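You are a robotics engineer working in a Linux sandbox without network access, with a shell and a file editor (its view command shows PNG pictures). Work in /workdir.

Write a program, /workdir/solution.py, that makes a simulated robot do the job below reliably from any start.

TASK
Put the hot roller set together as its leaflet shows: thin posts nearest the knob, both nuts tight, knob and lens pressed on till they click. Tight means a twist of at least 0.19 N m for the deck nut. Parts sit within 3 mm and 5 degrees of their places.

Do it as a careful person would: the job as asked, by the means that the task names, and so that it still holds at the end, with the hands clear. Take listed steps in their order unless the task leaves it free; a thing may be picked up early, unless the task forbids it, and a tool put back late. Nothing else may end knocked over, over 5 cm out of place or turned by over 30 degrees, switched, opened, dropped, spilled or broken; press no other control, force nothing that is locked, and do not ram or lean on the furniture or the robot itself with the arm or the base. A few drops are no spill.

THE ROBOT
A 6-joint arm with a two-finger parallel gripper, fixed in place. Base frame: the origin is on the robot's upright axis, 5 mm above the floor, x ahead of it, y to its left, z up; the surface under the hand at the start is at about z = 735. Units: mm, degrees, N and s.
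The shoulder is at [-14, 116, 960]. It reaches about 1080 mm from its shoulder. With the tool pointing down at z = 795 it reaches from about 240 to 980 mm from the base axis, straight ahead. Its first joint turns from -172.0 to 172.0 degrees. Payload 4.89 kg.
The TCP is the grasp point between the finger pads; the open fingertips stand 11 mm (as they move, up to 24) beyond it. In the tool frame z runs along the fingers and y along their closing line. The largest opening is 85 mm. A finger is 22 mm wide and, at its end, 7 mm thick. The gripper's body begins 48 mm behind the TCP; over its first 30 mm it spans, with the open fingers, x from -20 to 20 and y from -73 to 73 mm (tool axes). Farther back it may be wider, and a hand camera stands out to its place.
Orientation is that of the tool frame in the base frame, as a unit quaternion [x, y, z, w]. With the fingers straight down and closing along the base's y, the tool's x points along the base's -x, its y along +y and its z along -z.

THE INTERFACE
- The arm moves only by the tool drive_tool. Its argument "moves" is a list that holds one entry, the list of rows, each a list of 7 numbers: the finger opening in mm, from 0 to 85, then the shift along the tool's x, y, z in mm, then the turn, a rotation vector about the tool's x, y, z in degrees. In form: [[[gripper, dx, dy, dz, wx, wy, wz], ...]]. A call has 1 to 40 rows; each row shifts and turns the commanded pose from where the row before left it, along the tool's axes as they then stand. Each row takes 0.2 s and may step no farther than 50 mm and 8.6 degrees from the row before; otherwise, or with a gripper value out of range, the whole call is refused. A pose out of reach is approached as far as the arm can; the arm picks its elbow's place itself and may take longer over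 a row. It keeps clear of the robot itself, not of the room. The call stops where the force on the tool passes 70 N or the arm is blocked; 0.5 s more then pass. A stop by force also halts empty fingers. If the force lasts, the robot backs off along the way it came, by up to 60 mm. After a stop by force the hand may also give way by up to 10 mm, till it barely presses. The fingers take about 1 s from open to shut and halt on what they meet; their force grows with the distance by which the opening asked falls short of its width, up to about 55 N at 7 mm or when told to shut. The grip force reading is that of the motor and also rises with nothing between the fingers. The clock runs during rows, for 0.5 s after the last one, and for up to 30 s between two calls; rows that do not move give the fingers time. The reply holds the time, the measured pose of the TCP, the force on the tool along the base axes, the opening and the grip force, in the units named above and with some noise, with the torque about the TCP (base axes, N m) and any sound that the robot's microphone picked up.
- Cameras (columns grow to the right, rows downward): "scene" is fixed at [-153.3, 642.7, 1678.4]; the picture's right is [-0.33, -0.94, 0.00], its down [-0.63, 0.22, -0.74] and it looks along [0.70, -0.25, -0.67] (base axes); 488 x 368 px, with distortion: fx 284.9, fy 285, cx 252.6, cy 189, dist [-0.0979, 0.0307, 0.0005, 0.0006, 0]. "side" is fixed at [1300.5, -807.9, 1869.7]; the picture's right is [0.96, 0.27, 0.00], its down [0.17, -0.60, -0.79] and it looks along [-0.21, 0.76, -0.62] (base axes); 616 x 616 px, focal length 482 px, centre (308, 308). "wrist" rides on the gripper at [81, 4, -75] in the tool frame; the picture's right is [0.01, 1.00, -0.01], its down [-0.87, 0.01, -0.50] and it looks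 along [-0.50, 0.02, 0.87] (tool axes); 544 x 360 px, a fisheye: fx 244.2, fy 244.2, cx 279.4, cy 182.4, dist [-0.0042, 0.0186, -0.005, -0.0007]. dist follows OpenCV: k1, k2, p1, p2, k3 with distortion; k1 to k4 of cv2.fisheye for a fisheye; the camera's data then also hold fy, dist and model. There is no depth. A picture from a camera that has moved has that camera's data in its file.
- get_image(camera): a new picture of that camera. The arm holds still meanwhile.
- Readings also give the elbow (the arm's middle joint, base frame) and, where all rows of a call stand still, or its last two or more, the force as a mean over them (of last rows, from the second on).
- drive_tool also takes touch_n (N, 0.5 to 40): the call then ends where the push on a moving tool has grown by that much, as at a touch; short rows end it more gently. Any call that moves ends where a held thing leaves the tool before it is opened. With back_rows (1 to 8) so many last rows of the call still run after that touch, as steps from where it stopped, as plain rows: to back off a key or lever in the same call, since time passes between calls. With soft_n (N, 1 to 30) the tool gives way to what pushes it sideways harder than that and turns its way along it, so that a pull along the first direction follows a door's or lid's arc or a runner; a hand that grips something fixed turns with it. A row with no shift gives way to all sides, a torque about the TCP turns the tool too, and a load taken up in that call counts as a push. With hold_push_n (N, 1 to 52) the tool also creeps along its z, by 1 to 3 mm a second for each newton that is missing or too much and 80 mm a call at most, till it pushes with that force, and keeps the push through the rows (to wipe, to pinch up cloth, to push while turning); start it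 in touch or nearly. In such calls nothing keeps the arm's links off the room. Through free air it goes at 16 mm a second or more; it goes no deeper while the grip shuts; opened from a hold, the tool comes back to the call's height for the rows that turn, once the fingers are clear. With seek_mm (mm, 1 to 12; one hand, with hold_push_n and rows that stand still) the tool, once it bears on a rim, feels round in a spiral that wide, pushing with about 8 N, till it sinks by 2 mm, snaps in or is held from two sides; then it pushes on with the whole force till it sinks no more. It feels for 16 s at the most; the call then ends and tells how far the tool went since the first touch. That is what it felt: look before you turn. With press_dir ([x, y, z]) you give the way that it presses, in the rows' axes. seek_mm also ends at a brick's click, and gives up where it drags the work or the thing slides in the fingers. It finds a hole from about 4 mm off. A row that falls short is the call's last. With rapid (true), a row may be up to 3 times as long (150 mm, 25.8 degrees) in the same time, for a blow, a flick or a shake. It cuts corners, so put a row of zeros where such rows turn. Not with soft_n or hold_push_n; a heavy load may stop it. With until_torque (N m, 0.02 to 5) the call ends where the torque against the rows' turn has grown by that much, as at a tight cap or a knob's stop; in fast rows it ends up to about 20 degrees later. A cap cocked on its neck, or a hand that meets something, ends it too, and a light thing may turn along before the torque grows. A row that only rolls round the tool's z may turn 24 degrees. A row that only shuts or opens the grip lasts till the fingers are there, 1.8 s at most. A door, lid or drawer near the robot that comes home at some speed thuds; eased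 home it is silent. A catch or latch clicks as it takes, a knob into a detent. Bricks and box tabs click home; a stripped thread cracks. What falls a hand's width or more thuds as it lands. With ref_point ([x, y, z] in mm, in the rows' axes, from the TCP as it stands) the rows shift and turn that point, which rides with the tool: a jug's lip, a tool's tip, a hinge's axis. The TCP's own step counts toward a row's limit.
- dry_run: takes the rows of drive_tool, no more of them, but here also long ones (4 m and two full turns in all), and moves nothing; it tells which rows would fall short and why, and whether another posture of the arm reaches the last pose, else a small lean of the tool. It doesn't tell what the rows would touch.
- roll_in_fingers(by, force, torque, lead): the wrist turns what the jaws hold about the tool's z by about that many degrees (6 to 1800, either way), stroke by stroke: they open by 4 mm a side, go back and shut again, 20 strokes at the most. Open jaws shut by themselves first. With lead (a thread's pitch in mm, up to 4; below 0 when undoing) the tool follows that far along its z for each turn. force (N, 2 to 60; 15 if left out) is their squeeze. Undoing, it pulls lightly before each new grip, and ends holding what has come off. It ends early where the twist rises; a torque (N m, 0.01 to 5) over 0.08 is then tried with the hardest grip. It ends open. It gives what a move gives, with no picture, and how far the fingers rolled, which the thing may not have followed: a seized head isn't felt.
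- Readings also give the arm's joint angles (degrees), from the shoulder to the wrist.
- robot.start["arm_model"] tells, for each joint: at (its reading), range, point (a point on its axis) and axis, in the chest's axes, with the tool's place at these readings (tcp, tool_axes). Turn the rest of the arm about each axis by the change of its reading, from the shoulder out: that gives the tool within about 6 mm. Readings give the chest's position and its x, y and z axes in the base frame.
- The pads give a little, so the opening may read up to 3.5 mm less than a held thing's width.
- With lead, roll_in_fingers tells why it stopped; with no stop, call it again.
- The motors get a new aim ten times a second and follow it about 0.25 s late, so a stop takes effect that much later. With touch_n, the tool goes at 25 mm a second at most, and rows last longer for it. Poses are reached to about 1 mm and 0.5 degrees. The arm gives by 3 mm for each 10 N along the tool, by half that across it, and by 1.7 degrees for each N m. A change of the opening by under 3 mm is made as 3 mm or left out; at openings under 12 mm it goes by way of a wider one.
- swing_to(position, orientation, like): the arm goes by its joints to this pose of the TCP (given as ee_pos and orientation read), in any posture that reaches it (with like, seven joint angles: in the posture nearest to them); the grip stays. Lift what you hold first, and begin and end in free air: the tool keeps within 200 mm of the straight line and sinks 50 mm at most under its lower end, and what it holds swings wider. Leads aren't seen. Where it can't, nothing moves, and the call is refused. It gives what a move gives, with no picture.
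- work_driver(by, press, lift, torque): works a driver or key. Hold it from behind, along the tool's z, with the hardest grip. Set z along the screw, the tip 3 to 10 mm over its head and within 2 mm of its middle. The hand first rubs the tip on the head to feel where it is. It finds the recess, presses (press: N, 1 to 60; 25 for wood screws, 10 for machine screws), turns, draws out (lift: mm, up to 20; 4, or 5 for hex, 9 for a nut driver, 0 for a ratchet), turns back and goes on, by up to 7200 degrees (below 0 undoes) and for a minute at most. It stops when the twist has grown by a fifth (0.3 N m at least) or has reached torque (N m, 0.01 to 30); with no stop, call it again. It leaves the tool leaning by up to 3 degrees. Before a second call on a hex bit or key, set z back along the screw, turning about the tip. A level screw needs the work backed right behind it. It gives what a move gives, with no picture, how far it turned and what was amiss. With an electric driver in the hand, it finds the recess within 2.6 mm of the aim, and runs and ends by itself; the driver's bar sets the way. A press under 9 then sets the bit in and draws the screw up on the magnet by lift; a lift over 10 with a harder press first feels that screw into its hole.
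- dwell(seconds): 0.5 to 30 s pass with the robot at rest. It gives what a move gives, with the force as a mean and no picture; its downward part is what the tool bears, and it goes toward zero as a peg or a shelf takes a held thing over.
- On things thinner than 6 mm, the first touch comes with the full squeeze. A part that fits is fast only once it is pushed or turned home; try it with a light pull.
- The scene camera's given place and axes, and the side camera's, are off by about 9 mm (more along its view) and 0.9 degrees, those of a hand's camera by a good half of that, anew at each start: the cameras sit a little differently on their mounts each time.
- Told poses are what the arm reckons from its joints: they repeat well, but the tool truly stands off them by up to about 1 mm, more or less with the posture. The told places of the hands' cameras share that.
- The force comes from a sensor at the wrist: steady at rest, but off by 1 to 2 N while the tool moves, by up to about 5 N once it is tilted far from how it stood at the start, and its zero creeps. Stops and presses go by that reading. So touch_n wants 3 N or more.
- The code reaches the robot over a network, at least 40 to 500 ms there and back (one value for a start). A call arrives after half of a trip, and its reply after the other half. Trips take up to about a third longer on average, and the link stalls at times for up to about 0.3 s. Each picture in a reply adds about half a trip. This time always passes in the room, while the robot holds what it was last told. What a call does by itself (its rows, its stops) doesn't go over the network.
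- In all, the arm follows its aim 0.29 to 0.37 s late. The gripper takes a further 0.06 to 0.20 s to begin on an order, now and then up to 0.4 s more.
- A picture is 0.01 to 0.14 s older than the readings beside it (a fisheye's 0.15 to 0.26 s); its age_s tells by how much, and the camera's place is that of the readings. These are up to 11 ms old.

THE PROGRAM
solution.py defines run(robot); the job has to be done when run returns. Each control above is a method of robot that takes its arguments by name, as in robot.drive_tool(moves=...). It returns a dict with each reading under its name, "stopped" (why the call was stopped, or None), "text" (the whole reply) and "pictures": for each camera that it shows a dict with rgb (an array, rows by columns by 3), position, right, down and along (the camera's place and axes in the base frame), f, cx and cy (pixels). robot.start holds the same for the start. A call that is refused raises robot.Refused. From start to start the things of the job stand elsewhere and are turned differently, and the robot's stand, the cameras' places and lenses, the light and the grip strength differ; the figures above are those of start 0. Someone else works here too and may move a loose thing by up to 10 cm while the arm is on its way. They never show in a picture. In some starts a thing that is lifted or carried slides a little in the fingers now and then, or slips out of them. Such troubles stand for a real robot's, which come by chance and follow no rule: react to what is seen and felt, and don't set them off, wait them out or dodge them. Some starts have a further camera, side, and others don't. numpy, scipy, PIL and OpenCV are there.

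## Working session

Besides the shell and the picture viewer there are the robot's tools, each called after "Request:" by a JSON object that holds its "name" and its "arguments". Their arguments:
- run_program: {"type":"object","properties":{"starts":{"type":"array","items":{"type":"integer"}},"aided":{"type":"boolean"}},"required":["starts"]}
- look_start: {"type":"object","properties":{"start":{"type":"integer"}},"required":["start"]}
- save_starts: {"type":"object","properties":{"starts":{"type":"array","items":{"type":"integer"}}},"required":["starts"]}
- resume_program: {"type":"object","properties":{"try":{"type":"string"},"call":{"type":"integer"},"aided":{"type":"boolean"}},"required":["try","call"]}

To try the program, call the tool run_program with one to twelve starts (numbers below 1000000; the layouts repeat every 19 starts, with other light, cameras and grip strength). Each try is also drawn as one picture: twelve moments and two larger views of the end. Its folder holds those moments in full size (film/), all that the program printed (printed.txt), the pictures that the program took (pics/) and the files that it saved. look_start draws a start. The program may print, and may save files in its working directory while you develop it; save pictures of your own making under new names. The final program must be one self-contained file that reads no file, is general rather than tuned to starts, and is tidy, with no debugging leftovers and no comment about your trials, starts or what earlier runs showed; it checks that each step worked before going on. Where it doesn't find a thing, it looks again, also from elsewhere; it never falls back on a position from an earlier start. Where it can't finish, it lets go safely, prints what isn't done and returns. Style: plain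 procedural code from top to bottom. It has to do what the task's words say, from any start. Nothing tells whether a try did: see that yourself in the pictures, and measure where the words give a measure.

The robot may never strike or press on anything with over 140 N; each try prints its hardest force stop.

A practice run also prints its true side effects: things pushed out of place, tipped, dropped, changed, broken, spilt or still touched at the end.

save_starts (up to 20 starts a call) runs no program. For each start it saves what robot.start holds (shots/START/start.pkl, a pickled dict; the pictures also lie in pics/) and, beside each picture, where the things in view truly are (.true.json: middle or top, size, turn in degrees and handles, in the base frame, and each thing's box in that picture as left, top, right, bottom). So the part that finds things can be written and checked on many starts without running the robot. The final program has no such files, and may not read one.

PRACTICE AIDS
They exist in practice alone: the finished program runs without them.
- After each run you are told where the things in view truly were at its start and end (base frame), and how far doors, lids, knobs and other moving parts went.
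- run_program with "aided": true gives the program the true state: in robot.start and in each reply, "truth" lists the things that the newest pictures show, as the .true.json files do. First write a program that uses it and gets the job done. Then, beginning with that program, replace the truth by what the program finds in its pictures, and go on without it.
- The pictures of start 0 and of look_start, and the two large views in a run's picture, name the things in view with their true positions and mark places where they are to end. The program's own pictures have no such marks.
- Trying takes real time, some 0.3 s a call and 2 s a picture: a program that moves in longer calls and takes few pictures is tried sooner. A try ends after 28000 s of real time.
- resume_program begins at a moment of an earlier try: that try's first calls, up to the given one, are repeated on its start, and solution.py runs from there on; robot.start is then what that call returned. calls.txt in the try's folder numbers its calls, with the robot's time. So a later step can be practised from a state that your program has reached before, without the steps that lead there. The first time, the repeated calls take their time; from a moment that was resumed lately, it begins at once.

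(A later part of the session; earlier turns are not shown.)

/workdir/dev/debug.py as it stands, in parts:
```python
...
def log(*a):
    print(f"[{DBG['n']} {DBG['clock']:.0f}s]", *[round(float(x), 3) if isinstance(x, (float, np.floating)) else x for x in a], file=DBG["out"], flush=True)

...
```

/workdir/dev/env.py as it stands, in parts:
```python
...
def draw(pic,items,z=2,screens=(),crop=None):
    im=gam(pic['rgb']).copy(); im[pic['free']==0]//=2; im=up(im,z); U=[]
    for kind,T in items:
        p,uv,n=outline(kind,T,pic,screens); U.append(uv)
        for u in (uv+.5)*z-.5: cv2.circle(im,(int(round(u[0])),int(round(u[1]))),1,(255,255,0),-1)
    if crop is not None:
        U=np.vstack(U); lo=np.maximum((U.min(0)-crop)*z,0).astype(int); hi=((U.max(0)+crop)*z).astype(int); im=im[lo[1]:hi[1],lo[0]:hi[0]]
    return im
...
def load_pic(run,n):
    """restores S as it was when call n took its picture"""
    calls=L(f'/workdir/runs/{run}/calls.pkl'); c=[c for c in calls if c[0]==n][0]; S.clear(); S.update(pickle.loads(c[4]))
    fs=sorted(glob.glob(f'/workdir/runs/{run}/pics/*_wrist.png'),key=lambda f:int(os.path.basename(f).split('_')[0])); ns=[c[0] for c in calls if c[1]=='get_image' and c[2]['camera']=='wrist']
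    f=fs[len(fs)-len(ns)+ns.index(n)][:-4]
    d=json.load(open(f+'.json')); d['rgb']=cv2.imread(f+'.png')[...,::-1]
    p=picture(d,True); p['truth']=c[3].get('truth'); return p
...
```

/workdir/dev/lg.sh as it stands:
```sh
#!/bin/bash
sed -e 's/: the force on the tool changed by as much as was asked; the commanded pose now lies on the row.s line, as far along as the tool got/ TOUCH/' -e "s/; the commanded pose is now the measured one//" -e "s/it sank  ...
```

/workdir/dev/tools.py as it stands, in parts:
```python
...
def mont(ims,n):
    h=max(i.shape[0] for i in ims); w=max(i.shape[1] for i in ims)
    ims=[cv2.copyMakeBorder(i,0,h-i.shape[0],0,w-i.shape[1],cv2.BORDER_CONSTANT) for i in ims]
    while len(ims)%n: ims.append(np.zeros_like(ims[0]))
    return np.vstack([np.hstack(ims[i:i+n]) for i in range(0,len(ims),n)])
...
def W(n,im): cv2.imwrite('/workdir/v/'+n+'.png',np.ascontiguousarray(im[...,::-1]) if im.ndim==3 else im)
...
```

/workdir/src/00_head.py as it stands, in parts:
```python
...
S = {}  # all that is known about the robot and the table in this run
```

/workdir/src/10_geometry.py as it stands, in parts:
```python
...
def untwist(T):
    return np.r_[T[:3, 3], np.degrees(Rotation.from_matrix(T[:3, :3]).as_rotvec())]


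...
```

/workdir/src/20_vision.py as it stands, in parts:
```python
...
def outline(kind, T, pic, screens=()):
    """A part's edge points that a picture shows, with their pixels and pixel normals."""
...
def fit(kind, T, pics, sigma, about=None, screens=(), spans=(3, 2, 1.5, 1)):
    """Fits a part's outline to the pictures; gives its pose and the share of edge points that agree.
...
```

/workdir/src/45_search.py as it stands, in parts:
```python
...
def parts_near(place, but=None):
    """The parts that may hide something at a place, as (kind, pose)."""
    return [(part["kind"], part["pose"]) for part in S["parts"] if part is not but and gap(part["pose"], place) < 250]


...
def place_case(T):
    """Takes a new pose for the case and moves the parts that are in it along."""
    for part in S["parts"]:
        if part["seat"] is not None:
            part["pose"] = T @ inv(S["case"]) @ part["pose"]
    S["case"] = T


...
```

Request:
{"name": "run_program", "arguments": {"starts": [19,20,21,22,24,27,28,29,30], "aided": true}}

```text
start 19: the program ran to its end; ended at 1976 s after 762 calls; force stops 0; side effects: none; picture: runs/013_start19/film.png
truly, at the start (base frame, mm): roller case middle [646.0, 257.0, 759.0], turned -45.0 degrees; thin post heater middle [397.0, 243.0, 766.0], turned 74.0 degrees; small hot roller middle [622.0, -54.0, 763.0], turned 115.0 degrees; small hot roller middle [809.0, -112.0, 763.0], turned 76.0 degrees; small hot roller middle [631.0, 46.0, 763.0], turned 60.0 degrees; medium post heater middle [468.0, 447.0, 766.0], turned 83.0 degrees; medium hot roller middle [469.0, 46.0, 763.0], turned 85.0 degrees; medium hot roller middle [715.0, -14.0, 763.0], turned 11.0 degrees; medium hot roller middle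 [739.0, 28.0, 763.0], turned -63.0 degrees; thick post heater middle [210.0, 350.0, 766.0], turned 114.0 degrees; large hot roller middle [773.0, 376.0, 763.0], turned -165.0 degrees; large hot roller middle [882.0, 24.0, 763.0], turned 118.0 degrees; large hot roller middle [757.0, -48.0, 763.0], turned -156.0 degrees; roller deck middle [1063.0, 167.0, 745.0], turned -47.0 degrees; roller lid middle [511.0, 658.0, 779.0], turned -41.0 degrees; deck nut middle [556.0, 384.0, 742.0], turned 26.0 degrees
truly, at the end (base frame, mm): roller case middle [635.0, 253.0, 759.0], turned -40.0 degrees; thin post heater middle [615.0, 229.0, 779.0], turned 140.0 degrees; small hot roller middle [616.0, 229.0, 794.0], turned 154.0 degrees; small hot roller middle [655.0, 195.0, 794.0], turned 105.0 degrees; small hot roller middle [575.0, 262.0, 794.0], turned 120.0 degrees; medium post heater middle [649.0, 269.0, 779.0], turned 140.0 degrees; medium hot roller middle [689.0, 235.0, 794.0], turned 108.0 degrees; medium hot roller middle [650.0, 269.0, 794.0], turned 45.0 degrees; medium hot roller middle [609.0, 303.0, 794.0], turned -71.0 degrees; thick post heater middle [683.0, 309.0, 779.0], turned 140.0 degrees; large hot roller middle [643.0, 343.0, 794.0], turned -163.0 degrees; large hot roller middle [683.0, 309.0, 794.0], turned 140.0 degrees; large hot roller middle [723.0, 275.0, 794.0], turned -138.0 degrees; roller deck middle [648.0, 269.0, 773.0], turned -41.0 degrees; roller lid middle [511.0, 658.0, 779.0], turned -41.0 degrees; deck nut middle [571.0, 335.0, 773.0], turned -43.0 degrees
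Looking again: the lens doesn't sit in its place.
Looking again: the lens did not get fast.
Looking again: the lens did not get fast.
Looking again: the fingers missed the lens.
Looking again: the lens did not get fast.
Looking again: the lens did not get fast.
Looking again: the fingers missed the lens.
Looking again: the lens did not get fast.
Looking again: the lens did not get fast.
Looking again: the lens slipped.
Looking again: the lens did not get fast.
Looking again: the lens did not get fast.
Stopped: gave up on the lens.
Not done: lens, knob, lid.

start 20: the program ran to its end; ended at 1954 s after 882 calls; force stops 0; side effects: none; picture: runs/013_start20/film.png
truly, at the start (base frame, mm): roller case middle [697.0, 399.0, 769.0], turned -50.0 degrees; thin post heater middle [436.0, 562.0, 776.0], turned 134.0 degrees; small hot roller middle [460.0, 335.0, 773.0], turned 139.0 degrees; small hot roller middle [854.0, 123.0, 773.0], turned 159.0 degrees; small hot roller middle [755.0, 12.0, 773.0], turned 105.0 degrees; medium post heater middle [411.0, 466.0, 776.0], turned -70.0 degrees; medium hot roller middle [776.0, 137.0, 773.0], turned -176.0 degrees; medium hot roller middle [666.0, -22.0, 773.0], turned -114.0 degrees; medium hot roller middle [786.0, 181.0, 773.0], turned 15.0 degrees; thick post heater middle [363.0, 395.0, 776.0], turned 110.0 degrees; large hot roller middle [1006.0, 30.0, 773.0], turned -12.0 degrees; large hot roller middle [666.0, 178.0, 773.0], turned 62.0 degrees; large hot roller middle [589.0, 113.0, 773.0], turned -67.0 degrees; roller deck middle [981.0, 221.0, 754.0], turned -48.0 degrees; roller lid middle [495.0, 716.0, 791.0], turned -107.0 degrees; deck nut middle [272.0, 517.0, 750.0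], turned 104.0 degrees
truly, at the end (base frame, mm): roller case middle [704.0, 410.0, 769.0], turned -53.0 degrees; thin post heater middle [676.0, 390.0, 791.0], turned 127.0 degrees; small hot roller middle [642.0, 435.0, 807.0], turned 131.0 degrees; small hot roller middle [676.0, 389.0, 807.0], turned 167.0 degrees; small hot roller middle [710.0, 344.0, 807.0], turned 136.0 degrees; medium post heater middle [722.0, 424.0, 791.0], turned -53.0 degrees; medium hot roller middle [722.0, 424.0, 807.0], turned 176.0 degrees; medium hot roller middle [756.0, 379.0, 807.0], turned -106.0 degrees; medium hot roller middle [688.0, 470.0, 807.0], turned -23.0 degrees; thick post heater middle [768.0, 459.0, 791.0], turned 127.0 degrees; large hot roller middle [802.0, 414.0, 807.0], turned -48.0 degrees; large hot roller middle [733.0, 505.0, 807.0], turned 84.0 degrees; large hot roller middle [768.0, 459.0, 807.0], turned -76.0 degrees; roller deck middle [723.0, 424.0, 784.0], turned -53.0 degrees; roller lid middle [723.0, 424.0, 825.0], turned -143.0 degrees; deck nut middle [789.0, 336.0, 784.0], turned -97.0 degrees
Looking again: the knob did not go into its place.
Looking again: the knob did not go into its place.
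Looking again: the knob did not go into its place.
Looking again: the knob did not go into its place.
Looking again: the knob did not go into its place.
Looking again: the knob did not go into its place.
Looking again: the knob doesn't sit in its place.
Looking again: the knob did not go into its place.
Looking again: the knob doesn't sit in its place.
The hot roller set is put together.

start 21: the program ran to its end; ended at 1575 s after 710 calls; force stops 0; side effects: none; picture: runs/013_start21/film.png
truly, at the start (base frame, mm): roller case middle [424.0, 442.0, 758.0], turned -122.0 degrees; thin post heater middle [217.0, 529.0, 765.0], turned -47.0 degrees; small hot roller middle [711.0, 13.0, 762.0], turned -55.0 degrees; small hot roller middle [590.0, 563.0, 762.0], turned -80.0 degrees; small hot roller middle [531.0, 191.0, 762.0], turned 113.0 degrees; medium post heater middle [212.0, 610.0, 765.0], turned -48.0 degrees; medium hot roller middle [368.0, 274.0, 762.0], turned 147.0 degrees; medium hot roller middle [694.0, 479.0, 762.0], turned 174.0 degrees; medium hot roller middle [632.0, 172.0, 762.0], turned 150.0 degrees; thick post heater middle [273.0, 633.0, 765.0], turned -31.0 degrees; large hot roller middle [780.0, 125.0, 762.0], turned -40.0 degrees; large hot roller middle [589.0, 297.0, 762.0], turned -59.0 degrees; large hot roller middle [515.0, 48.0, 762.0], turned -23.0 degrees; roller deck middle [763.0, 301.0, 744.0], turned 50.0 degrees; roller lid middle [344.0, 813.0, 779.0], turned -25.0 degrees; deck nut middle [112.0, 649.0, 741.0], turned 20.0 degrees
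truly, at the end (base frame, mm): roller case middle [434.0, 476.0, 758.0], turned -114.0 degrees; thin post heater middle [404.0, 489.0, 779.0], turned -114.0 degrees; small hot roller middle [382.0, 439.0, 794.0], turned 9.0 degrees; small hot roller middle [426.0, 538.0, 794.0], turned -65.0 degrees; small hot roller middle [404.0, 488.0, 794.0], turned 133.0 degrees; medium post heater middle [454.0, 467.0, 779.0], turned -114.0 degrees; medium hot roller middle [454.0, 466.0, 794.0], turned 119.0 degrees; medium hot roller middle [475.0, 516.0, 794.0], turned 180.0 degrees; medium hot roller middle [432.0, 417.0, 794.0], turned 159.0 degrees; thick post heater middle [503.0, 445.0, 779.0], turned -114.0 degrees; large hot roller middle [482.0, 395.0, 794.0], turned -1.0 degrees; large hot roller middle [525.0, 495.0, 794.0], turned -33.0 degrees; large hot roller middle [504.0, 445.0, 794.0], turned 32.0 degrees; roller deck middle [454.0, 468.0, 772.0], turned -114.0 degrees; roller lid middle [344.0, 813.0, 779.0], turned -25.0 degrees; deck nut middle [412.0, 372.0, 773.0], turned 146.0 degrees
Looking again: the lens is not all the way down.
Looking again: the lens did not get fast.
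Looking again: the lens slipped.
Looking again: the lens did not get fast.
Looking again: the lens did not get fast.
Looking again: the lens did not get fast.
Looking again: the lens slipped.
Looking again: the lens did not get fast.
Looking again: the lens did not get fast.
Looking again: the lens slipped.
Looking again: the lens did not get fast.
Looking again: the lens did not get fast.
Stopped: gave up on the lens.
Not done: lens, knob, lid.

start 22: the program ran to its end; ended at 1007 s after 494 calls; force stops 0; side effects: none; picture: runs/013_start22/film.png
truly, at the start (base frame, mm): roller case middle [494.0, 524.0, 768.0], turned -41.0 degrees; thin post heater middle [169.0, 599.0, 775.0], turned 47.0 degrees; small hot roller middle [310.0, 275.0, 772.0], turned -142.0 degrees; small hot roller middle [682.0, 565.0, 772.0], turned 3.0 degrees; small hot roller middle [472.0, 304.0, 772.0], turned 2.0 degrees; medium post heater middle [262.0, 686.0, 775.0], turned -40.0 degrees; medium hot roller middle [558.0, 293.0, 772.0], turned -152.0 degrees; medium hot roller middle [565.0, 159.0, 772.0], turned 143.0 degrees; medium hot roller middle [708.0, 409.0, 772.0], turned 139.0 degrees; thick post heater middle [292.0, 437.0, 775.0], turned -13.0 degrees; large hot roller middle [613.0, 392.0, 772.0], turned -54.0 degrees; large hot roller middle [653.0, 77.0, 772.0], turned 153.0 degrees; large hot roller middle [764.0, 153.0, 772.0], turned 21.0 degrees; roller deck middle [854.0, 322.0, 753.0], turned 45.0 degrees; roller lid middle [346.0, 836.0, 789.0], turned -45.0 degrees; deck nut middle [196.0, 774.0, 750.0], turned 179.0 degrees
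truly, at the end (base frame, mm): roller case middle [494.0, 524.0, 768.0], turned -41.0 degrees; thin post heater middle [472.0, 500.0, 789.0], turned -41.0 degrees; small hot roller middle [515.0, 463.0, 805.0], turned -154.0 degrees; small hot roller middle [472.0, 500.0, 805.0], turned 8.0 degrees; small hot roller middle [430.0, 536.0, 805.0], turned 36.0 degrees; medium post heater middle [509.0, 541.0, 789.0], turned -41.0 degrees; medium hot roller middle [510.0, 542.0, 805.0], turned -163.0 degrees; medium hot roller middle [551.0, 505.0, 805.0], turned 146.0 degrees; medium hot roller middle [467.0, 577.0, 805.0], turned 174.0 degrees; thick post heater middle [546.0, 583.0, 789.0], turned -41.0 degrees; large hot roller middle [504.0, 620.0, 805.0], turned -50.0 degrees; large hot roller middle [588.0, 546.0, 805.0], turned 157.0 degrees; large hot roller middle [547.0, 583.0, 805.0], turned 24.0 degrees; roller deck middle [511.0, 541.0, 782.0], turned -41.0 degrees; roller lid middle [509.0, 542.0, 822.0], turned -41.0 degrees; deck nut middle [590.0, 471.0, 783.0], turned 86.0 degrees
Looking again: the knob did not go into its place.
The hot roller set is put together.

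start 24: the program ran to its end; ended at 1164 s after 582 calls; force stops 0; side effects: none; picture: runs/013_start24/film.png
truly, at the start (base frame, mm): roller case middle [525.0, 445.0, 770.0], turned -40.0 degrees; thin post heater middle [375.0, 636.0, 777.0], turned -49.0 degrees; small hot roller middle [749.0, 406.0, 774.0], turned -78.0 degrees; small hot roller middle [720.0, 213.0, 774.0], turned 96.0 degrees; small hot roller middle [526.0, 90.0, 774.0], turned -4.0 degrees; medium post heater middle [379.0, 735.0, 777.0], turned 149.0 degrees; medium hot roller middle [708.0, 313.0, 774.0], turned -43.0 degrees; medium hot roller middle [646.0, 284.0, 774.0], turned 18.0 degrees; medium hot roller middle [688.0, 62.0, 774.0], turned 107.0 degrees; thick post heater middle [322.0, 548.0, 777.0], turned 145.0 degrees; large hot roller middle [840.0, 106.0, 774.0], turned 98.0 degrees; large hot roller middle [593.0, 188.0, 774.0], turned -75.0 degrees; large hot roller middle [390.0, 330.0, 774.0], turned 131.0 degrees; roller deck middle [951.0, 365.0, 757.0], turned 43.0 degrees; roller lid middle [450.0, 833.0, 790.0], turned -116.0 degrees; deck nut middle [254.0, 389.0, 754.0], turned -157.0 degrees
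truly, at the end (base frame, mm): roller case middle [510.0, 437.0, 770.0], turned -36.0 degrees; thin post heater middle [492.0, 412.0, 790.0], turned -36.0 degrees; small hot roller middle [451.0, 442.0, 804.0], turned -36.0 degrees; small hot roller middle [491.0, 412.0, 804.0], turned 124.0 degrees; small hot roller middle [533.0, 382.0, 804.0], turned 20.0 degrees; medium post heater middle [522.0, 454.0, 790.0], turned 144.0 degrees; medium hot roller middle [522.0, 453.0, 804.0], turned -46.0 degrees; medium hot roller middle [482.0, 484.0, 804.0], turned 49.0 degrees; medium hot roller middle [564.0, 424.0, 804.0], turned 119.0 degrees; thick post heater middle [552.0, 495.0, 790.0], turned 144.0 degrees; large hot roller middle [593.0, 464.0, 804.0], turned 109.0 degrees; large hot roller middle [552.0, 494.0, 804.0], turned -82.0 degrees; large hot roller middle [510.0, 524.0, 804.0], turned 135.0 degrees; roller deck middle [524.0, 454.0, 783.0], turned -36.0 degrees; roller lid middle [524.0, 453.0, 820.0], turned -125.0 degrees; deck nut middle [443.0, 511.0, 784.0], turned -86.0 degrees
Looking again: this grip doesn't take the nut to its place.
Looking again: the lens doesn't sit in its place.
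The hot roller set is put together.

start 27: the program ran to its end; ended at 1317 s after 540 calls; force stops 0; side effects: none; picture: runs/013_start27/film.png
truly, at the start (base frame, mm): roller case middle [447.0, 473.0, 761.0], turned -45.0 degrees; thin post heater middle [205.0, 569.0, 768.0], turned -78.0 degrees; small hot roller middle [661.0, 180.0, 765.0], turned 80.0 degrees; small hot roller middle [554.0, 256.0, 765.0], turned -5.0 degrees; small hot roller middle [638.0, 278.0, 765.0], turned -22.0 degrees; medium post heater middle [288.0, 657.0, 768.0], turned 132.0 degrees; medium hot roller middle [292.0, 191.0, 765.0], turned 177.0 degrees; medium hot roller middle [238.0, 405.0, 765.0], turned -92.0 degrees; medium hot roller middle [309.0, 315.0, 765.0], turned -177.0 degrees; thick post heater middle [-1.0, 450.0, 768.0], turned -20.0 degrees; large hot roller middle [569.0, 66.0, 765.0], turned 80.0 degrees; large hot roller middle [516.0, 305.0, 765.0], turned 89.0 degrees; large hot roller middle [401.0, 262.0, 765.0], turned 167.0 degrees; roller deck middle [793.0, 415.0, 748.0], turned -149.0 degrees; roller lid middle [288.0, 872.0, 781.0], turned -37.0 degrees; deck nut middle [33.0, 671.0, 745.0], turned -145.0 degrees
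truly, at the end (base frame, mm): roller case middle [446.0, 473.0, 761.0], turned -45.0 degrees; thin post heater middle [424.0, 452.0, 781.0], turned -45.0 degrees; small hot roller middle [460.0, 417.0, 795.0], turned 93.0 degrees; small hot roller middle [388.0, 488.0, 795.0], turned 26.0 degrees; small hot roller middle [424.0, 452.0, 795.0], turned -23.0 degrees; medium post heater middle [461.0, 488.0, 781.0], turned 135.0 degrees; medium hot roller middle [497.0, 451.0, 795.0], turned 162.0 degrees; medium hot roller middle [425.0, 524.0, 795.0], turned -91.0 degrees; medium hot roller middle [460.0, 488.0, 795.0], turned 152.0 degrees; thick post heater middle [497.0, 524.0, 781.0], turned -45.0 degrees; large hot roller middle [532.0, 488.0, 795.0], turned -176.0 degrees; large hot roller middle [460.0, 560.0, 795.0], turned 149.0 degrees; large hot roller middle [497.0, 524.0, 795.0], turned 152.0 degrees; roller deck middle [460.0, 488.0, 774.0], turned -45.0 degrees; roller lid middle [461.0, 488.0, 811.0], turned -45.0 degrees; deck nut middle [529.0, 418.0, 775.0], turned 66.0 degrees
Looking again: the knob did not go into its place.
The hot roller set is put together.

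start 28: the program ran to its end; ended at 1225 s after 547 calls; force stops 0; side effects: none; picture: runs/013_start28/film.png
truly, at the start (base frame, mm): roller case middle [758.0, -245.0, 766.0], turned 173.0 degrees; thin post heater middle [600.0, 37.0, 773.0], turned -169.0 degrees; small hot roller middle [616.0, -399.0, 770.0], turned -13.0 degrees; small hot roller middle [570.0, -701.0, 770.0], turned 153.0 degrees; small hot roller middle [636.0, -468.0, 770.0], turned 94.0 degrees; medium post heater middle [756.0, 3.0, 773.0], turned 85.0 degrees; medium hot roller middle [519.0, -430.0, 770.0], turned 23.0 degrees; medium hot roller middle [653.0, -636.0, 770.0], turned 96.0 degrees; medium hot roller middle [579.0, -654.0, 770.0], turned -35.0 degrees; thick post heater middle [691.0, -16.0, 773.0], turned -103.0 degrees; large hot roller middle [449.0, -322.0, 770.0], turned -32.0 degrees; large hot roller middle [464.0, -264.0, 770.0], turned 57.0 degrees; large hot roller middle [444.0, -479.0, 770.0], turned -167.0 degrees; roller deck middle [820.0, -661.0, 753.0], turned -98.0 degrees; roller lid middle [969.0, 19.0, 786.0], turned -75.0 degrees; deck nut middle [807.0, 92.0, 750.0], turned -135.0 degrees
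truly, at the end (base frame, mm): roller case middle [758.0, -245.0, 766.0], turned 173.0 degrees; thin post heater middle [761.0, -215.0, 786.0], turned 173.0 degrees; small hot roller middle [812.0, -221.0, 800.0], turned -5.0 degrees; small hot roller middle [710.0, -209.0, 800.0], turned 162.0 degrees; small hot roller middle [761.0, -215.0, 800.0], turned 102.0 degrees; medium post heater middle [755.0, -266.0, 786.0], turned -7.0 degrees; medium hot roller middle [806.0, -272.0, 800.0], turned 31.0 degrees; medium hot roller middle [755.0, -266.0, 800.0], turned 105.0 degrees; medium hot roller middle [705.0, -260.0, 800.0], turned -27.0 degrees; thick post heater middle [749.0, -316.0, 786.0], turned 173.0 degrees; large hot roller middle [749.0, -316.0, 800.0], turned -9.0 degrees; large hot roller middle [800.0, -322.0, 800.0], turned 80.0 degrees; large hot roller middle [698.0, -310.0, 800.0], turned -143.0 degrees; roller deck middle [755.0, -267.0, 779.0], turned 173.0 degrees; roller lid middle [756.0, -266.0, 816.0], turned -97.0 degrees; deck nut middle [658.0, -255.0, 780.0], turned -161.0 degrees
Looking again: the knob did not go into its place.
The hot roller set is put together.

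start 29: the program ran to its end; ended at 1222 s after 566 calls; force stops 0; side effects: none; picture: runs/013_start29/film.png
truly, at the start (base frame, mm): roller case middle [678.0, 491.0, 758.0], turned -62.0 degrees; thin post heater middle [439.0, 596.0, 764.0], turned 126.0 degrees; small hot roller middle [558.0, 248.0, 761.0], turned 57.0 degrees; small hot roller middle [537.0, 400.0, 761.0], turned -141.0 degrees; small hot roller middle [790.0, 60.0, 761.0], turned -32.0 degrees; medium post heater middle [563.0, 695.0, 764.0], turned -33.0 degrees; medium hot roller middle [792.0, 356.0, 761.0], turned -1.0 degrees; medium hot roller middle [505.0, 305.0, 761.0], turned -111.0 degrees; medium hot roller middle [739.0, 252.0, 761.0], turned 129.0 degrees; thick post heater middle [471.0, 652.0, 764.0], turned 116.0 degrees; large hot roller middle [728.0, 204.0, 761.0], turned -143.0 degrees; large hot roller middle [861.0, 252.0, 761.0], turned 121.0 degrees; large hot roller middle [820.0, 131.0, 761.0], turned 105.0 degrees; roller deck middle [1002.0, 286.0, 744.0], turned -44.0 degrees; roller lid middle [639.0, 855.0, 778.0], turned 17.0 degrees; deck nut middle [395.0, 740.0, 741.0], turned 92.0 degrees
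truly, at the end (base frame, mm): roller case middle [677.0, 490.0, 758.0], turned -62.0 degrees; thin post heater middle [650.0, 476.0, 778.0], turned 118.0 degrees; small hot roller middle [651.0, 475.0, 792.0], turned 100.0 degrees; small hot roller middle [625.0, 522.0, 792.0], turned -143.0 degrees; small hot roller middle [674.0, 430.0, 792.0], turned -34.0 degrees; medium post heater middle [696.0, 500.0, 778.0], turned -61.0 degrees; medium hot roller middle [672.0, 545.0, 792.0], turned 13.0 degrees; medium hot roller middle [721.0, 455.0, 792.0], turned -144.0 degrees; medium hot roller middle [696.0, 500.0, 792.0], turned 97.0 degrees; thick post heater middle [741.0, 525.0, 778.0], turned 119.0 degrees; large hot roller middle [742.0, 524.0, 792.0], turned 155.0 degrees; large hot roller middle [716.0, 570.0, 792.0], turned 164.0 degrees; large hot roller middle [766.0, 480.0, 792.0], turned 88.0 degrees; roller deck middle [696.0, 500.0, 771.0], turned -62.0 degrees; roller lid middle [697.0, 501.0, 808.0], turned 28.0 degrees; deck nut middle [743.0, 413.0, 771.0], turned -152.0 degrees
Looking again: the lens did not get fast.
Looking again: the fingers missed the lens.
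The hot roller set is put together.

start 30: the program ran to its end; ended at 1533 s after 694 calls; force stops 0; side effects: none; picture: runs/013_start30/film.png
truly, at the start (base frame, mm): roller case middle [439.0, 472.0, 769.0], turned -54.0 degrees; thin post heater middle [132.0, 754.0, 775.0], turned -146.0 degrees; small hot roller middle [567.0, 321.0, 772.0], turned -110.0 degrees; small hot roller middle [239.0, 297.0, 772.0], turned 68.0 degrees; small hot roller middle [369.0, 203.0, 772.0], turned 105.0 degrees; medium post heater middle [138.0, 637.0, 775.0], turned 32.0 degrees; medium hot roller middle [453.0, 257.0, 772.0], turned -92.0 degrees; medium hot roller middle [615.0, 524.0, 772.0], turned -60.0 degrees; medium hot roller middle [225.0, 438.0, 772.0], turned -20.0 degrees; thick post heater middle [189.0, 411.0, 775.0], turned 130.0 degrees; large hot roller middle [654.0, 492.0, 772.0], turned -142.0 degrees; large hot roller middle [455.0, 115.0, 772.0], turned -118.0 degrees; large hot roller middle [647.0, 182.0, 772.0], turned 176.0 degrees; roller deck middle [758.0, 277.0, 756.0], turned -62.0 degrees; roller lid middle [362.0, 839.0, 788.0], turned -83.0 degrees; deck nut middle [470.0, 661.0, 752.0], turned 108.0 degrees
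truly, at the end (base frame, mm): roller case middle [439.0, 471.0, 769.0], turned -54.0 degrees; thin post heater middle [415.0, 454.0, 788.0], turned 126.0 degrees; small hot roller middle [415.0, 454.0, 802.0], turned -116.0 degrees; small hot roller middle [386.0, 495.0, 802.0], turned 80.0 degrees; small hot roller middle [444.0, 414.0, 802.0], turned 94.0 degrees; medium post heater middle [456.0, 483.0, 788.0], turned -54.0 degrees; medium hot roller middle [456.0, 483.0, 802.0], turned -23.0 degrees; medium hot roller middle [426.0, 523.0, 802.0], turned -42.0 degrees; medium hot roller middle [485.0, 443.0, 802.0], turned -86.0 degrees; thick post heater middle [496.0, 512.0, 788.0], turned 126.0 degrees; large hot roller middle [467.0, 553.0, 802.0], turned -75.0 degrees; large hot roller middle [526.0, 472.0, 802.0], turned -22.0 degrees; large hot roller middle [496.0, 512.0, 802.0], turned -89.0 degrees; roller deck middle [456.0, 483.0, 782.0], turned -54.0 degrees; roller lid middle [455.0, 481.0, 818.0], turned -144.0 degrees; deck nut middle [399.0, 561.0, 782.0], turned -86.0 degrees
Looking again: the lens doesn't sit in its place.
Looking again: the lens did not get fast.
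Looking again: the lens did not get fast.
Looking again: the fingers missed the lens.
Looking again: the fingers missed the lens.
The hot roller set is put together.
```

```bash
cd /workdir; cat > dev/caps.sh <<'E'
bash /workdir/dev/lg.sh $1 | awk '/plan lens/{f=1} /plan lid/{f=0} f' | grep -v -E "relocate|gripped|touch_n': 6" | sed -e 's/ M \[[^]]*\]//' -e "s/'hold_push_n'/hp/" -e "s/'touch_n'/t/" -e 's/stopped in row [0-9]*:*//' -e 's/^\[\([0-9]*\) [0-9]*s\]/\1/'| cut -c1-150 | head -${2:-30}
E
for s in 19 21 22; do echo == $s; bash dev/caps.sh 013_start$s 34; done
```

```text
== 19
431 plan lens 189 13.36 ((0.0), (13.000000000000002))
438 held lens 0.77 [ 0.66 -0.19 0.15 0. 0.58 0.01] tilt 0.66 0.77
440 held lens 0.73 [ 0.02 -0.11 -0.12 -0. 0.28 -0. ] tilt 0.42 0.73
440 case 0.89 [-0.06 5.22 0. 0. 0. 0.24] ERR[3.83 4.19 0.82] 0.7 truetilt 0
442 held lens 0.76 [ 0.25 -0.06 -0.19 -0. 0.46 -0. ] tilt 0.39 0.76
442 case 0.78 [-0.28 -1.37 0. 0. 0. -0.02] ERR[2.67 3.41 0.82] 0.6 truetilt 0
444 > {t: 4} F [1.0, 0.2, 0.6] open 15.3  TOUCH
444 touch 6.551
445 > {hp: 7} F [-0.46, -0.17, 6.39] open 15.3 
446 pushed 6.451
447 > {hp: 8, 'seek_mm': 3} F [0.63, 0.75, 7.08] open 15.5 went: [-1.5, -2.9, -5.8] |  SANK
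447 sought 0.55
451 case 0.9 [0.03 1.42 0. 0. 0. 0.1 ] ERR[3.71 4.37 0.82] -0.3 truetilt 0
451 INSPECT lens 0.33 [ 0.69 -0.23 0.54] 0.5 
454 > {t: 4} F [0.1, 0.3, 0.2] open 0.0  TOUCH
455 > {hp: 20} F [-1.58, -0.39, 17.96] open 0.0 heard: snap
459 INSPECT lens 0.29 [0.12 0.03 0.66] 0.1 
459 TROUBLE the lens doesn't sit in its place
468 case 0.76 [ 0.82 -5.42 0. 0. 0. -0.08] ERR[ 0.29 -0.41 0.82] -0.3 truetilt 0
468 clues lens [([866., -62., 830.]), 0.59), ([520., 248., 775.]), 0.56), ([826., -27., 850.]), 0.32)]
476 identify lens fill 0.047 sure 0.111 tilt 84.722 low 109.973 [898.4 -91.19 853.72] [((0.12), 60), ((0.12), 50), ((0.11), 80), ((0.11), 50), ((0.11)
484 identify lens fill 0.603 sure 0.787 tilt 0.863 low 28.707 [521.88 248.31 772.08] [((0.79), 0), ((0.78), 0), ((0.56), 180), ((0.55), 180), ((0.51),
487 INSPECT lens 0.83 [-0.45 -0.28 2.21] 0.7 
490 > {t: 4} F [0.7, 0.1, 0.3] open 0.0  TOUCH
491 > {hp: 20} F [-3.54, -0.88, 18.96] open 0.0 
493 > {hp: 36} F [-6.54, -1.64, 32.51] open 0.0 
495 > {hp: 52} F [-8.13, -1.5, 47.23] open 0.0 
498 TROUBLE the lens did not get fast
511 INSPECT lens 0.79 [-0.29 -0.38 9.59] 0.3 
514 > {t: 4} F [0.6, 0.3, 0.6] open 0.0  TOUCH
515 > {hp: 20} F [-3.58, -0.85, 18.91] open 0.0 
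517 > {hp: 36} F [-5.03, -1.0, 32.78] open 0.0 
519 > {hp: 52} F [-8.19, -1.46, 47.36] open 0.0 
522 TROUBLE the lens did not get fast
== 21
395 plan lens 189 13.673 ((0.0), (13.0))
402 held lens 0.71 [ 1.65 0.04 1.31 -0. 0.1 0.01] tilt 0.13 0.71
404 held lens 0.66 [ 0.05 0.12 -0.4 0. 0.73 0.03] tilt 1.09 0.66
406 held lens 0.63 [ 0.04 0.02 -0.02 0. 0.16 0. ] tilt 0.58 0.63
408 > {t: 4} F [-0.7, 0.3, -0.5] open 16.1  TOUCH
408 touch 3.936
409 > {hp: 7} F [-0.99, -0.14, 4.8] open 16.1 
410 pushed -0.669
414 INSPECT lens 0.72 [-0.03 -0.32 1.76] 0.2 
417 > {t: 4} F [-0.2, -0.4, 0.5] open 0.0  TOUCH
418 > {hp: 20} F [-1.24, -2.18, 17.9] open 0.0 
420 > {hp: 36} F [-3.73, -4.86, 32.58] open 0.0 heard: snap
424 INSPECT lens 0.74 [ 0.24 -0.24 3.55] 0.5 
424 TROUBLE the lens is not all the way down
436 INSPECT lens 0.81 [ 0.15 -0.22 6.14] 0.1 
439 > {t: 4} F [0.2, -0.4, 0.2] open 0.0  TOUCH
440 > {hp: 20} F [-3.15, -4.6, 18.24] open 0.0 
442 > {hp: 36} F [-5.83, -7.82, 32.84] open 0.0 
444 > {hp: 52} F [-8.66, -10.98, 46.66] open 0.0 
447 TROUBLE the lens did not get fast
457 plan lens 209 13.319 ((0.0), (13.0))
464 held lens 0.79 [ 1.21 0.22 1.72 -0.01 19.7 0.05] tilt 20.09 0.68
465 > {} F [-0.6, 0.2, -0.1] open 0.0 heard: thud |  the held thing left the tool
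466 TROUBLE the lens slipped
475 case 0.11 [ 0. -0.16 0. 0. 0. 0.03] ERR[-13.19 -18.37 1.15] -5.6 truetilt 0
483 find_case 0.818 ERR[1.33 0.38 1.15] 0.5 truetilt 0
483 clues lens [([391., 585., 774.]), 0.56)]
491 identify lens fill 0.615 sure 0.756 tilt 0.689 low 30.247 [389.16 582.43 772.5 ] [((0.76), 0), ((0.75), 0), ((0.74), 0), ((0.54), 180), ((0.5), 30
494 case 0.85 [ 0.72 -0.71 0. 0. 0. -0.01] ERR[0.37 0.06 1.15] 0.5 truetilt 0
494 INSPECT lens 0.76 [ 0.2 -0.09 4.11] 0.4 
497 > {t: 4} F [-1.0, -0.6, 0.4] open 0.0  TOUCH
498 > {hp: 20} F [-4.21, -4.5, 18.3] open 0.0 
500 > {hp: 36} F [-6.61, -7.65, 32.74] open 0.0 
502 > {hp: 52} F [-8.84, -10.65, 46.96] open 0.0 
== 22
388 plan lens 120 13.457 ((0.0), (13.0))
395 held lens 0.62 [ 2.38 -0.02 1.26 0. 0.96 0.02] tilt 1.12 0.62
397 held lens 0.77 [ 0.21 -0.12 -0.37 -0. 0.66 -0.04] tilt 0.89 0.77
399 held lens 0.7 [ 0.22 -0.05 -0.26 -0. 0.57 -0.02] tilt 0.73 0.7
401 > {t: 4} F [0.1, -0.2, 0.8] open 16.3  TOUCH
401 touch -0.723
405 INSPECT lens 0.7 [-0.26 0.05 1.08] 0.4 
408 > {t: 4} F [-0.4, -0.3, 1.1] open 0.0  TOUCH
409 > {hp: 20} F [-2.92, -3.73, 17.85] open 0.0 heard: snap
413 INSPECT lens 0.73 [-0.06 -0.04 0.36] 0.3 
413 plan knob 83 11.098 ((0.0), (13.0))
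420 held knob 0.67 [ 0.17 -0.26 0.01 -0.01 -0.67 -0.01] tilt 0.55 0.67
422 held knob 0.74 [ 0.89 -0.15 -0.84 0. 0.21 -0.03] tilt 0.29 0.71
422 case 0.95 [-0.22 5.71 0. 0. 0. -0.08] ERR[ 3.83 4.44 -0.64] -0.2 truetilt 0
424 held knob 0.72 [-0.04 -0.09 -0.03 0.01 -0.17 -0.01] tilt 0.3 0.72
424 case 0.87 [ 0.09 2.85 0. 0. 0. -0.09] ERR[ 5.76 6.55 -0.64] -0.2 truetilt 0
426 > {t: 4} F [-0.3, -0.6, 0.8] open 26.6  TOUCH
426 touch 8.324
427 > {hp: 7} F [-1.47, -1.21, 6.64] open 26.6 
428 pushed 8.326
429 > {hp: 8, 'seek_mm': 3} F [0.54, -0.25, 7.78] open 26.6 went: [0.5, 2.4, -4.4] |  SANK
429 sought 3.847
432 held knob 0.49 [ 4.04 0.02 9.67 -0.01 3.82 0.03] tilt 3.82 0.22
434 > {t: 4} F [-0.1, -0.8, 0.5] open 26.6 
434 touch -4.638
434 TROUBLE the knob did not go into its place
438 > {t: 4} F [-0.2, -0.1, 0.2] open 26.6 
438 lowered knob 0.266 tilt 0.645
448 case 0.85 [ 0.22 -8.01 0. 0. 0. 0.21] ERR[ 0.21 -0.19 -0.64] -0.1 truetilt 0
448 plan knob 222 11.131 ((0.0), (13.0))
455 held knob 0.75 [ 0.2 -0.19 0.03 0. -1. -0. ] tilt 0.82 0.75
457 held knob 0.77 [-0.09 0. -0.01 0.01 -0.23 0.01] tilt 0.3 0.77
457 case 0.95 [-0.25 5.85 0. 0. 0. -0.17] ERR[ 3.81 4.43 -0.64] -0.2 truetilt 0
459 held knob 0.76 [-0.95 -0.06 0.85 0.01 -0.64 0.02] tilt 0.5 0.71
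```

```bash
cd /workdir && cat > /tmp/a.py <<'E'
exec(open('/workdir/dev/env.py').read())
ims=[]
for run,n0,n in (('013_start19',440,440),('013_start19',440,442),('013_start22',422,422),('013_start22',422,424)):
    load_pic(run,n0); C=S['case']
    p=load_pic(run,n)
    S['held']['pose']=p['tool']@S['in_hand']
    place_case(C)
    sc=parts_near(C)
    T,a=fit('case',C,[p],(.5,.5,0,0,0,.25),screens=sc,spans=(2,1.5,1)); print(n,untwist(inv(C)@T),round(a,2),len(outline('case',T,p,sc)[0]))
    ims.append(draw(p,[('case',C)],2,sc)[:600,60:1060])
W('a',mont(ims,2))
E
python3 /tmp/a.py
```

```text
440 [ 0.08 -0.47  0.    0.    0.    0.08] 0.7 210
442 [-0.27  0.14  0.    0.    0.    0.19] 0.78 138
422 [-0.13 -0.23  0.    0.    0.   -0.04] 0.72 215
424 [-0.1   0.16  0.    0.    0.   -0.16] 0.74 177
```

View /workdir/v/a.png

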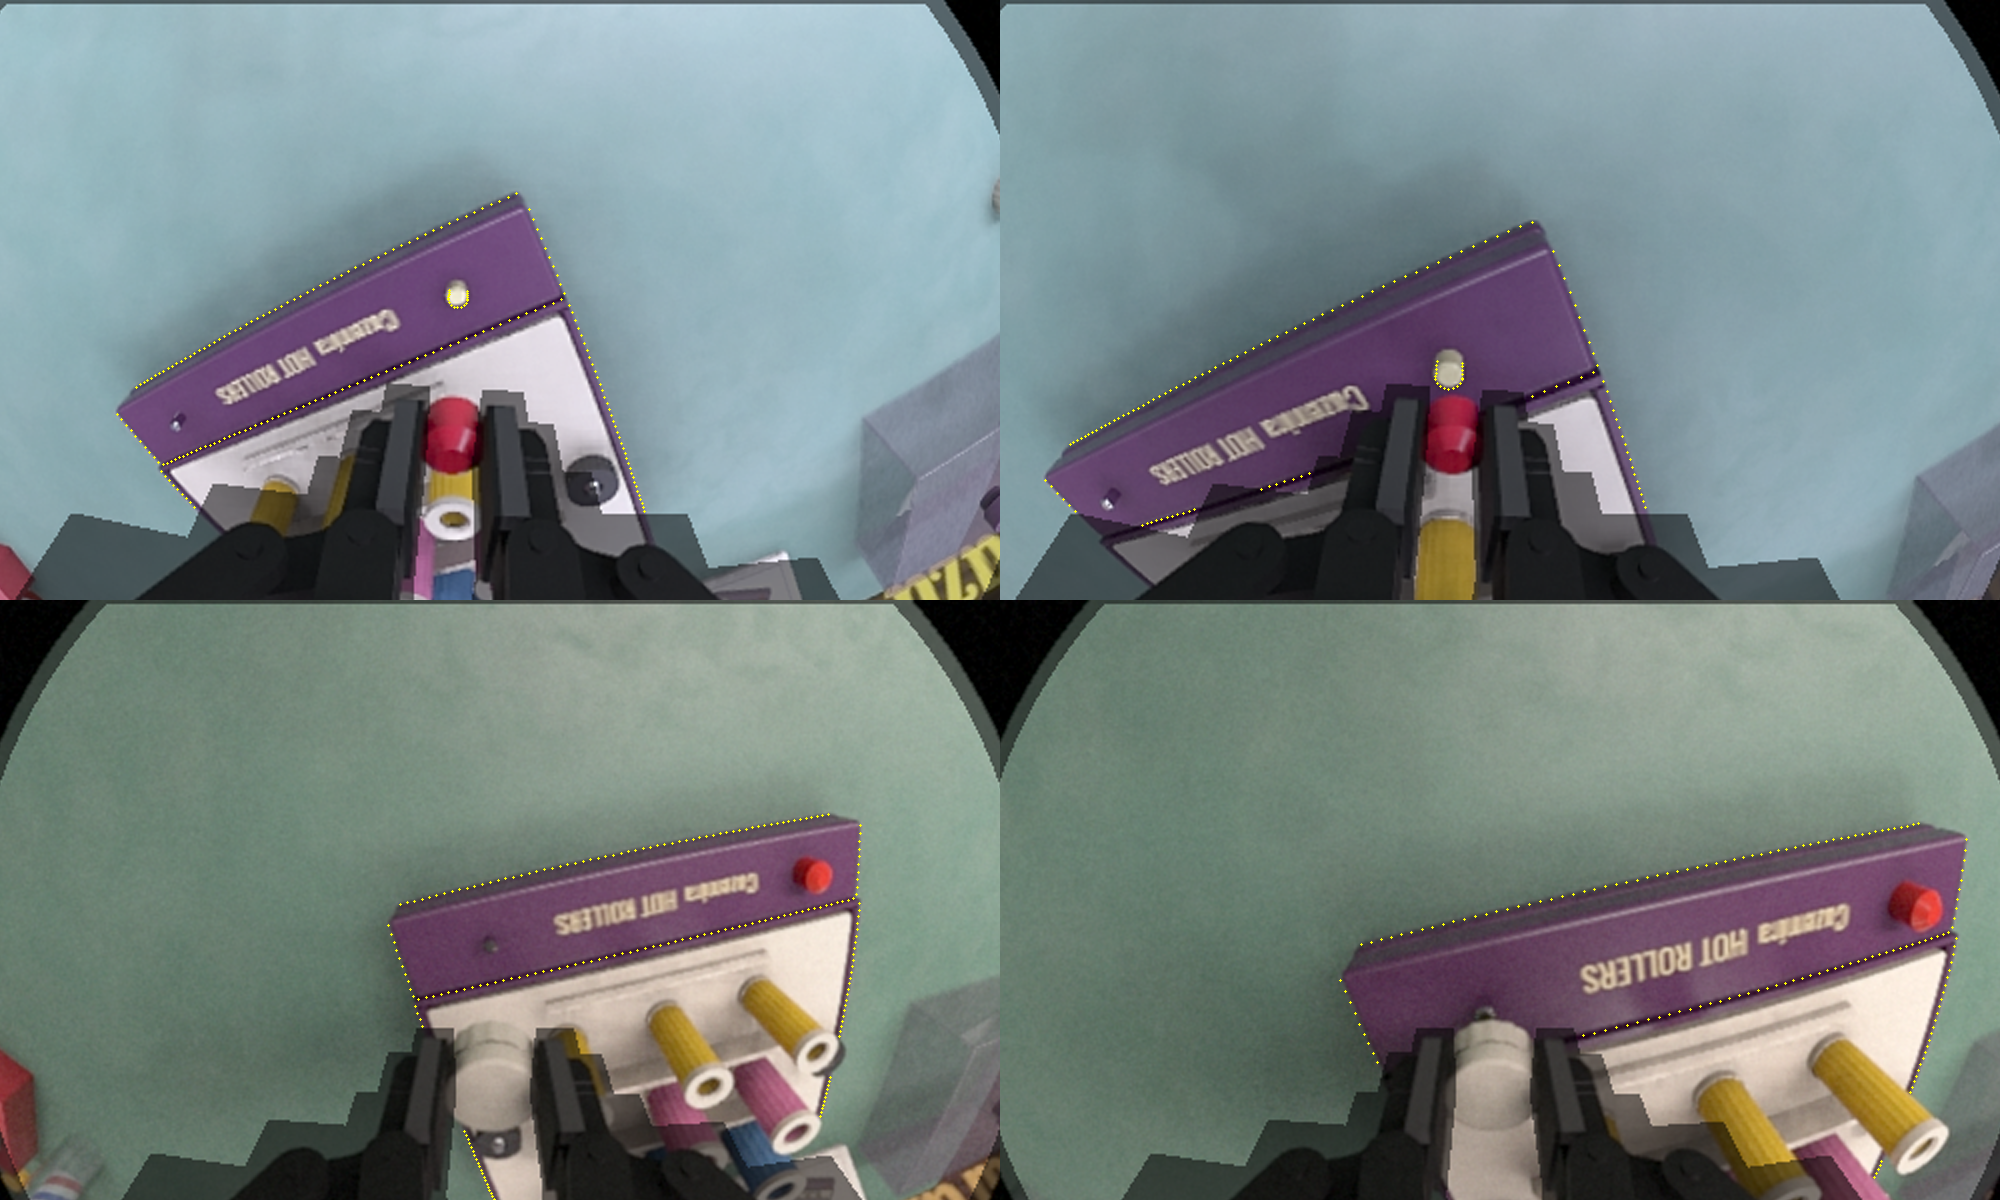

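```bash
cd /workdir && cat > dev/stats.py <<'E'
import sys,re,glob
for d in sorted(glob.glob(f'/workdir/runs/{sys.argv[1]}_start*'),key=lambda d:int(d.split('start')[1])):
    out=[];kind=''
    for l in open(d+'/log.txt'):
        w=l.split('] ',1)[-1].split()
        if not w: continue
        if w[0]=='plan':
            k=w[1][:3] if w[2] not in('roller','heater') else w[1][0]+w[2][0].upper()
            out.append('|'+k)
        elif w[0] in('touch','pushed','sought'): out.append(('' if w[0]=='touch' else w[0][0])+'%.1f'%float(w[1]))
        elif w[0]=='TIGHT': out.append('T%.2f'%float(w[1]))
        elif w[0]=='way': out.append('aside')
        elif w[0]=='FORCED': out.append('DROP')
        elif w[0]=='find_case': out.append('FC')
        elif w[0]=='TROUBLE': out.append('!'+'_'.join(w[-2:])+'@'+l.split()[0][1:])
        elif 'snap' in l: out.append('snap')
    print(d.split('/')[-1],' '.join(out)[:int(sys.argv[2]) if len(sys.argv)>2 else 900])
E
python3 dev/stats.py 013 420; for s in 19 20 21 22 24 27 28 29 30; do bash dev/lg.sh 013_start$s | awk '/plan lens/{exit} /\] case/' | cut -c1-110 | head -5; done
```

```text
013_start19 |tH 0.3 |mH 0.4 |tH 0.4 |dec aside |dec 0.4 |nut 9.6 p2.4 T0.35 |nut 10.0 p2.6 T0.36 |lR -0.6 |lR -0.4 |lR -0.2 |mR -0.8 |mR -0.3 |mR -0.8 |sR -0.3 |sR -0.7 |sR -0.7 |len 6.6 p6.5 s0.6 snap !its_place@459 !get_fast@498 !get_fast@522 |len !the_lens@537 !get_fast@569 !get_fast@593 |len !the_lens@608 !get_fast@648 !get_fast@672 |len !lens_slipped@689 FC !get_fast@736 !get_fast@760
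013_start20 |tH 0.3 |mH 0.5 |tH -0.0 |dec aside |dec 0.3 |nut 12.4 p12.4 s0.3 T0.37 |nut 11.7 p8.8 s0.6 T0.35 |lR -1.0 |lR -0.3 |lR -0.7 |mR -0.7 |mR -0.1 |mR 0.2 |sR -0.4 |sR -0.1 |sR -0.4 |len 4.5 p-0.3 snap |kno 7.7 p7.7 s6.8 -3.8 !its_place@464 |kno 8.7 p8.6 s7.7 7.3 p7.4 s7.3 7.0 p7.0 s6.7 !its_place@515 FC |kno 7.9 p7.8 s7.7 7.5 p7.5 s7.5 7.6 p7.6 s7.0 !its_place@573 FC |kno -4.3 !its_place@608 FC |kno 7.5 p7.5 s7.0 -4.3 !
013_start21 |tH 4.9 p-0.0 |mH 0.2 |tH 0.0 |dec -0.2 |nut 0.2 T0.50 |nut 10.5 p6.8 s1.1 T0.39 |lR -0.9 |lR -1.3 |lR -1.1 |mR -0.7 |mR -0.9 |mR -0.6 |sR -1.0 |sR -0.9 |sR -0.9 |len 3.9 p-0.7 snap !way_down@424 !get_fast@447 |len !lens_slipped@466 FC !get_fast@505 !get_fast@529 !get_fast@553 |len !lens_slipped@572 FC !get_fast@611 !get_fast@635 |len !lens_slipped@652 !get_fast@684 !get_fast@708
013_start22 |tH 0.6 |mH 0.4 |tH 0.4 |dec 0.1 |nut 0.2 T0.43 |nut -1.4 T0.35 |lR -0.6 |lR -0.5 |lR -0.6 |mR -1.2 |mR 0.5 |mR -0.6 |sR -1.3 |sR -0.6 |sR -0.6 |len -0.7 snap |kno 8.3 p8.3 s3.8 -4.6 !its_place@434 |kno 6.7 p6.8 s0.5 snap |lid 0.5
013_start24 |tH -0.3 |mH -0.4 |tH -0.5 |dec 1.3 |nut !its_place@98 |nut -1.5 T0.39 |nut 0.3 T0.35 |lR -1.0 |lR -1.2 |lR 8.4 p-1.1 |mR -1.4 |mR -1.2 |mR -1.4 |sR -1.4 |sR -1.0 |sR -2.0 |len 7.1 p7.1 snap s-0.4 !its_place@483 |len FC 5.4 p-0.5 snap |kno 6.9 p6.9 s-0.2 snap |lid 3.3 p2.6 s-0.8
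013_start27 |tH 0.1 |mH 4.6 p-0.2 |tH -0.1 |dec 2.0 p0.0 |nut 9.7 p1.1 T0.62 |nut 9.0 p-0.4 T0.38 |lR -0.9 |lR -0.7 |lR -0.9 |mR -1.0 |mR -1.0 |mR 39.3 p28.3 s-0.8 |sR -1.3 |sR -0.9 |sR -1.2 |len 5.9 p5.9 s5.4 5.5 p5.5 s-0.6 snap |kno 6.4 p6.4 s6.3 6.2 p6.1 s5.9 5.7 p5.7 s5.0 !its_place@481 |kno -0.1 snap |lid -0.2
013_start28 |tH 5.5 p4.3 s0.6 |mH 0.7 |tH 5.4 p4.4 s0.0 |dec aside |dec 0.5 |nut 0.2 T0.35 |nut 10.0 p8.7 s1.3 T0.36 |lR -0.1 |lR -0.1 |lR -0.1 |mR -0.3 |mR -0.2 |mR 0.3 |sR 39.4 p29.6 s-0.9 |sR -0.3 |sR 40.5 p30.3 s0.2 |len 5.2 p5.2 s-0.8 snap |kno -3.4 !its_place@486 |kno 7.2 p7.2 s0.5 snap |lid 0.7
013_start29 |tH 0.6 |mH 0.6 |tH 0.5 |dec aside |dec 0.6 |nut 2.3 T0.34 |nut 11.5 p11.5 s2.0 T0.37 |lR -0.7 |lR -0.2 |lR 0.1 |mR 0.0 |mR -0.4 |mR -0.4 |sR -0.4 |sR -0.7 |sR -0.1 |len 5.9 p5.9 s-1.9 !get_fast@453 |len !the_lens@468 |len 4.6 p2.4 snap s-1.0 |kno 6.1 p6.2 s0.2 snap |lid aside |lid 0.5
013_start30 |tH 5.7 p5.7 s0.7 |mH 0.6 |tH 0.5 |dec 0.6 |nut 8.7 p5.5 T0.36 |nut 0.7 T0.38 |lR -0.8 |lR -0.6 |lR 39.3 p28.4 s-0.6 |mR -0.9 |mR -1.1 |mR -0.2 |sR 44.9 p35.1 s5.5 45.4 p40.0 s5.8 46.0 p45.7 s6.0 |sR -0.4 |sR -0.8 |len 6.1 p6.1 s4.5 5.3 p5.3 s-1.2 snap !its_place@454 !get_fast@485 |len 7.2 p7.2 s1.8 !get_fast@526 |len aside |len aside !the_lens@561 |len aside !the_lens@584 |len aside |len aside |len 4.2 snap p-1.7 |k
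[114 248s] case 0.75 [1.01 0.32 0. 0. 0. 0.03] ERR[ 2.02 -0.07 0.42] 0.6 truetilt 0
[203 466s] case 0.98 [-3.07 1.87 0. 0. 0. 0.23] ERR[0.71 0.47 0.42] -0.0 truetilt 0
[262 608s] case 0.97 [-0.15 2.37 0. 0. 0. -1.64] ERR[1. 0.62 0.42] 0.3 truetilt 0
[242 579s] case 0.86 [-1.43 -0.16 0. 0. 0. 0.04] ERR[2.16 2.01 1.15] 0.5 truetilt 0
[251 597s] case 0.97 [ 1.17 -0.33 0. 0. 0. -0.05] ERR[1.26 1.22 1.15] 0.4 truetilt 0
[34 78s] case 0.59 [0.18 0.24 0. 0. 0. 0.07] ERR[-0.82 0.22 0.77] -0.5 truetilt 0
[91 184s] case 0.9 [-1.53 -0.1 0. 0. 0. 0.03] ERR[-0.83 0.59 0.77] -0.5 truetilt 0
[355 852s] case 0.89 [-1.03 -0.82 0. 0. 0. -0.24] ERR[1.87 0.39 0.65] -0.3 truetilt 0
[193 447s] case 0.82 [-2.48 0.31 0. 0. 0. 0.04] ERR[-1.48 1.52 -0.34] -0.6 truetilt 0
[269 630s] case 0.92 [ 1.71 -0.57 0. 0. 0. -0.18] ERR[-0.13 1.23 -0.34] 0.3 truetilt 0
[288 659s] case 1.0 [-1.16 -0.07 0. 0. 0. 0.03] ERR[-0.57 1.9 0.42] -0.1 truetilt 0
[308 702s] case 0.91 [ 1.51 -0.04 0. 0. 0. 0.06] ERR[-0.16 1.32 0.42] -0.0 truetilt 0
```

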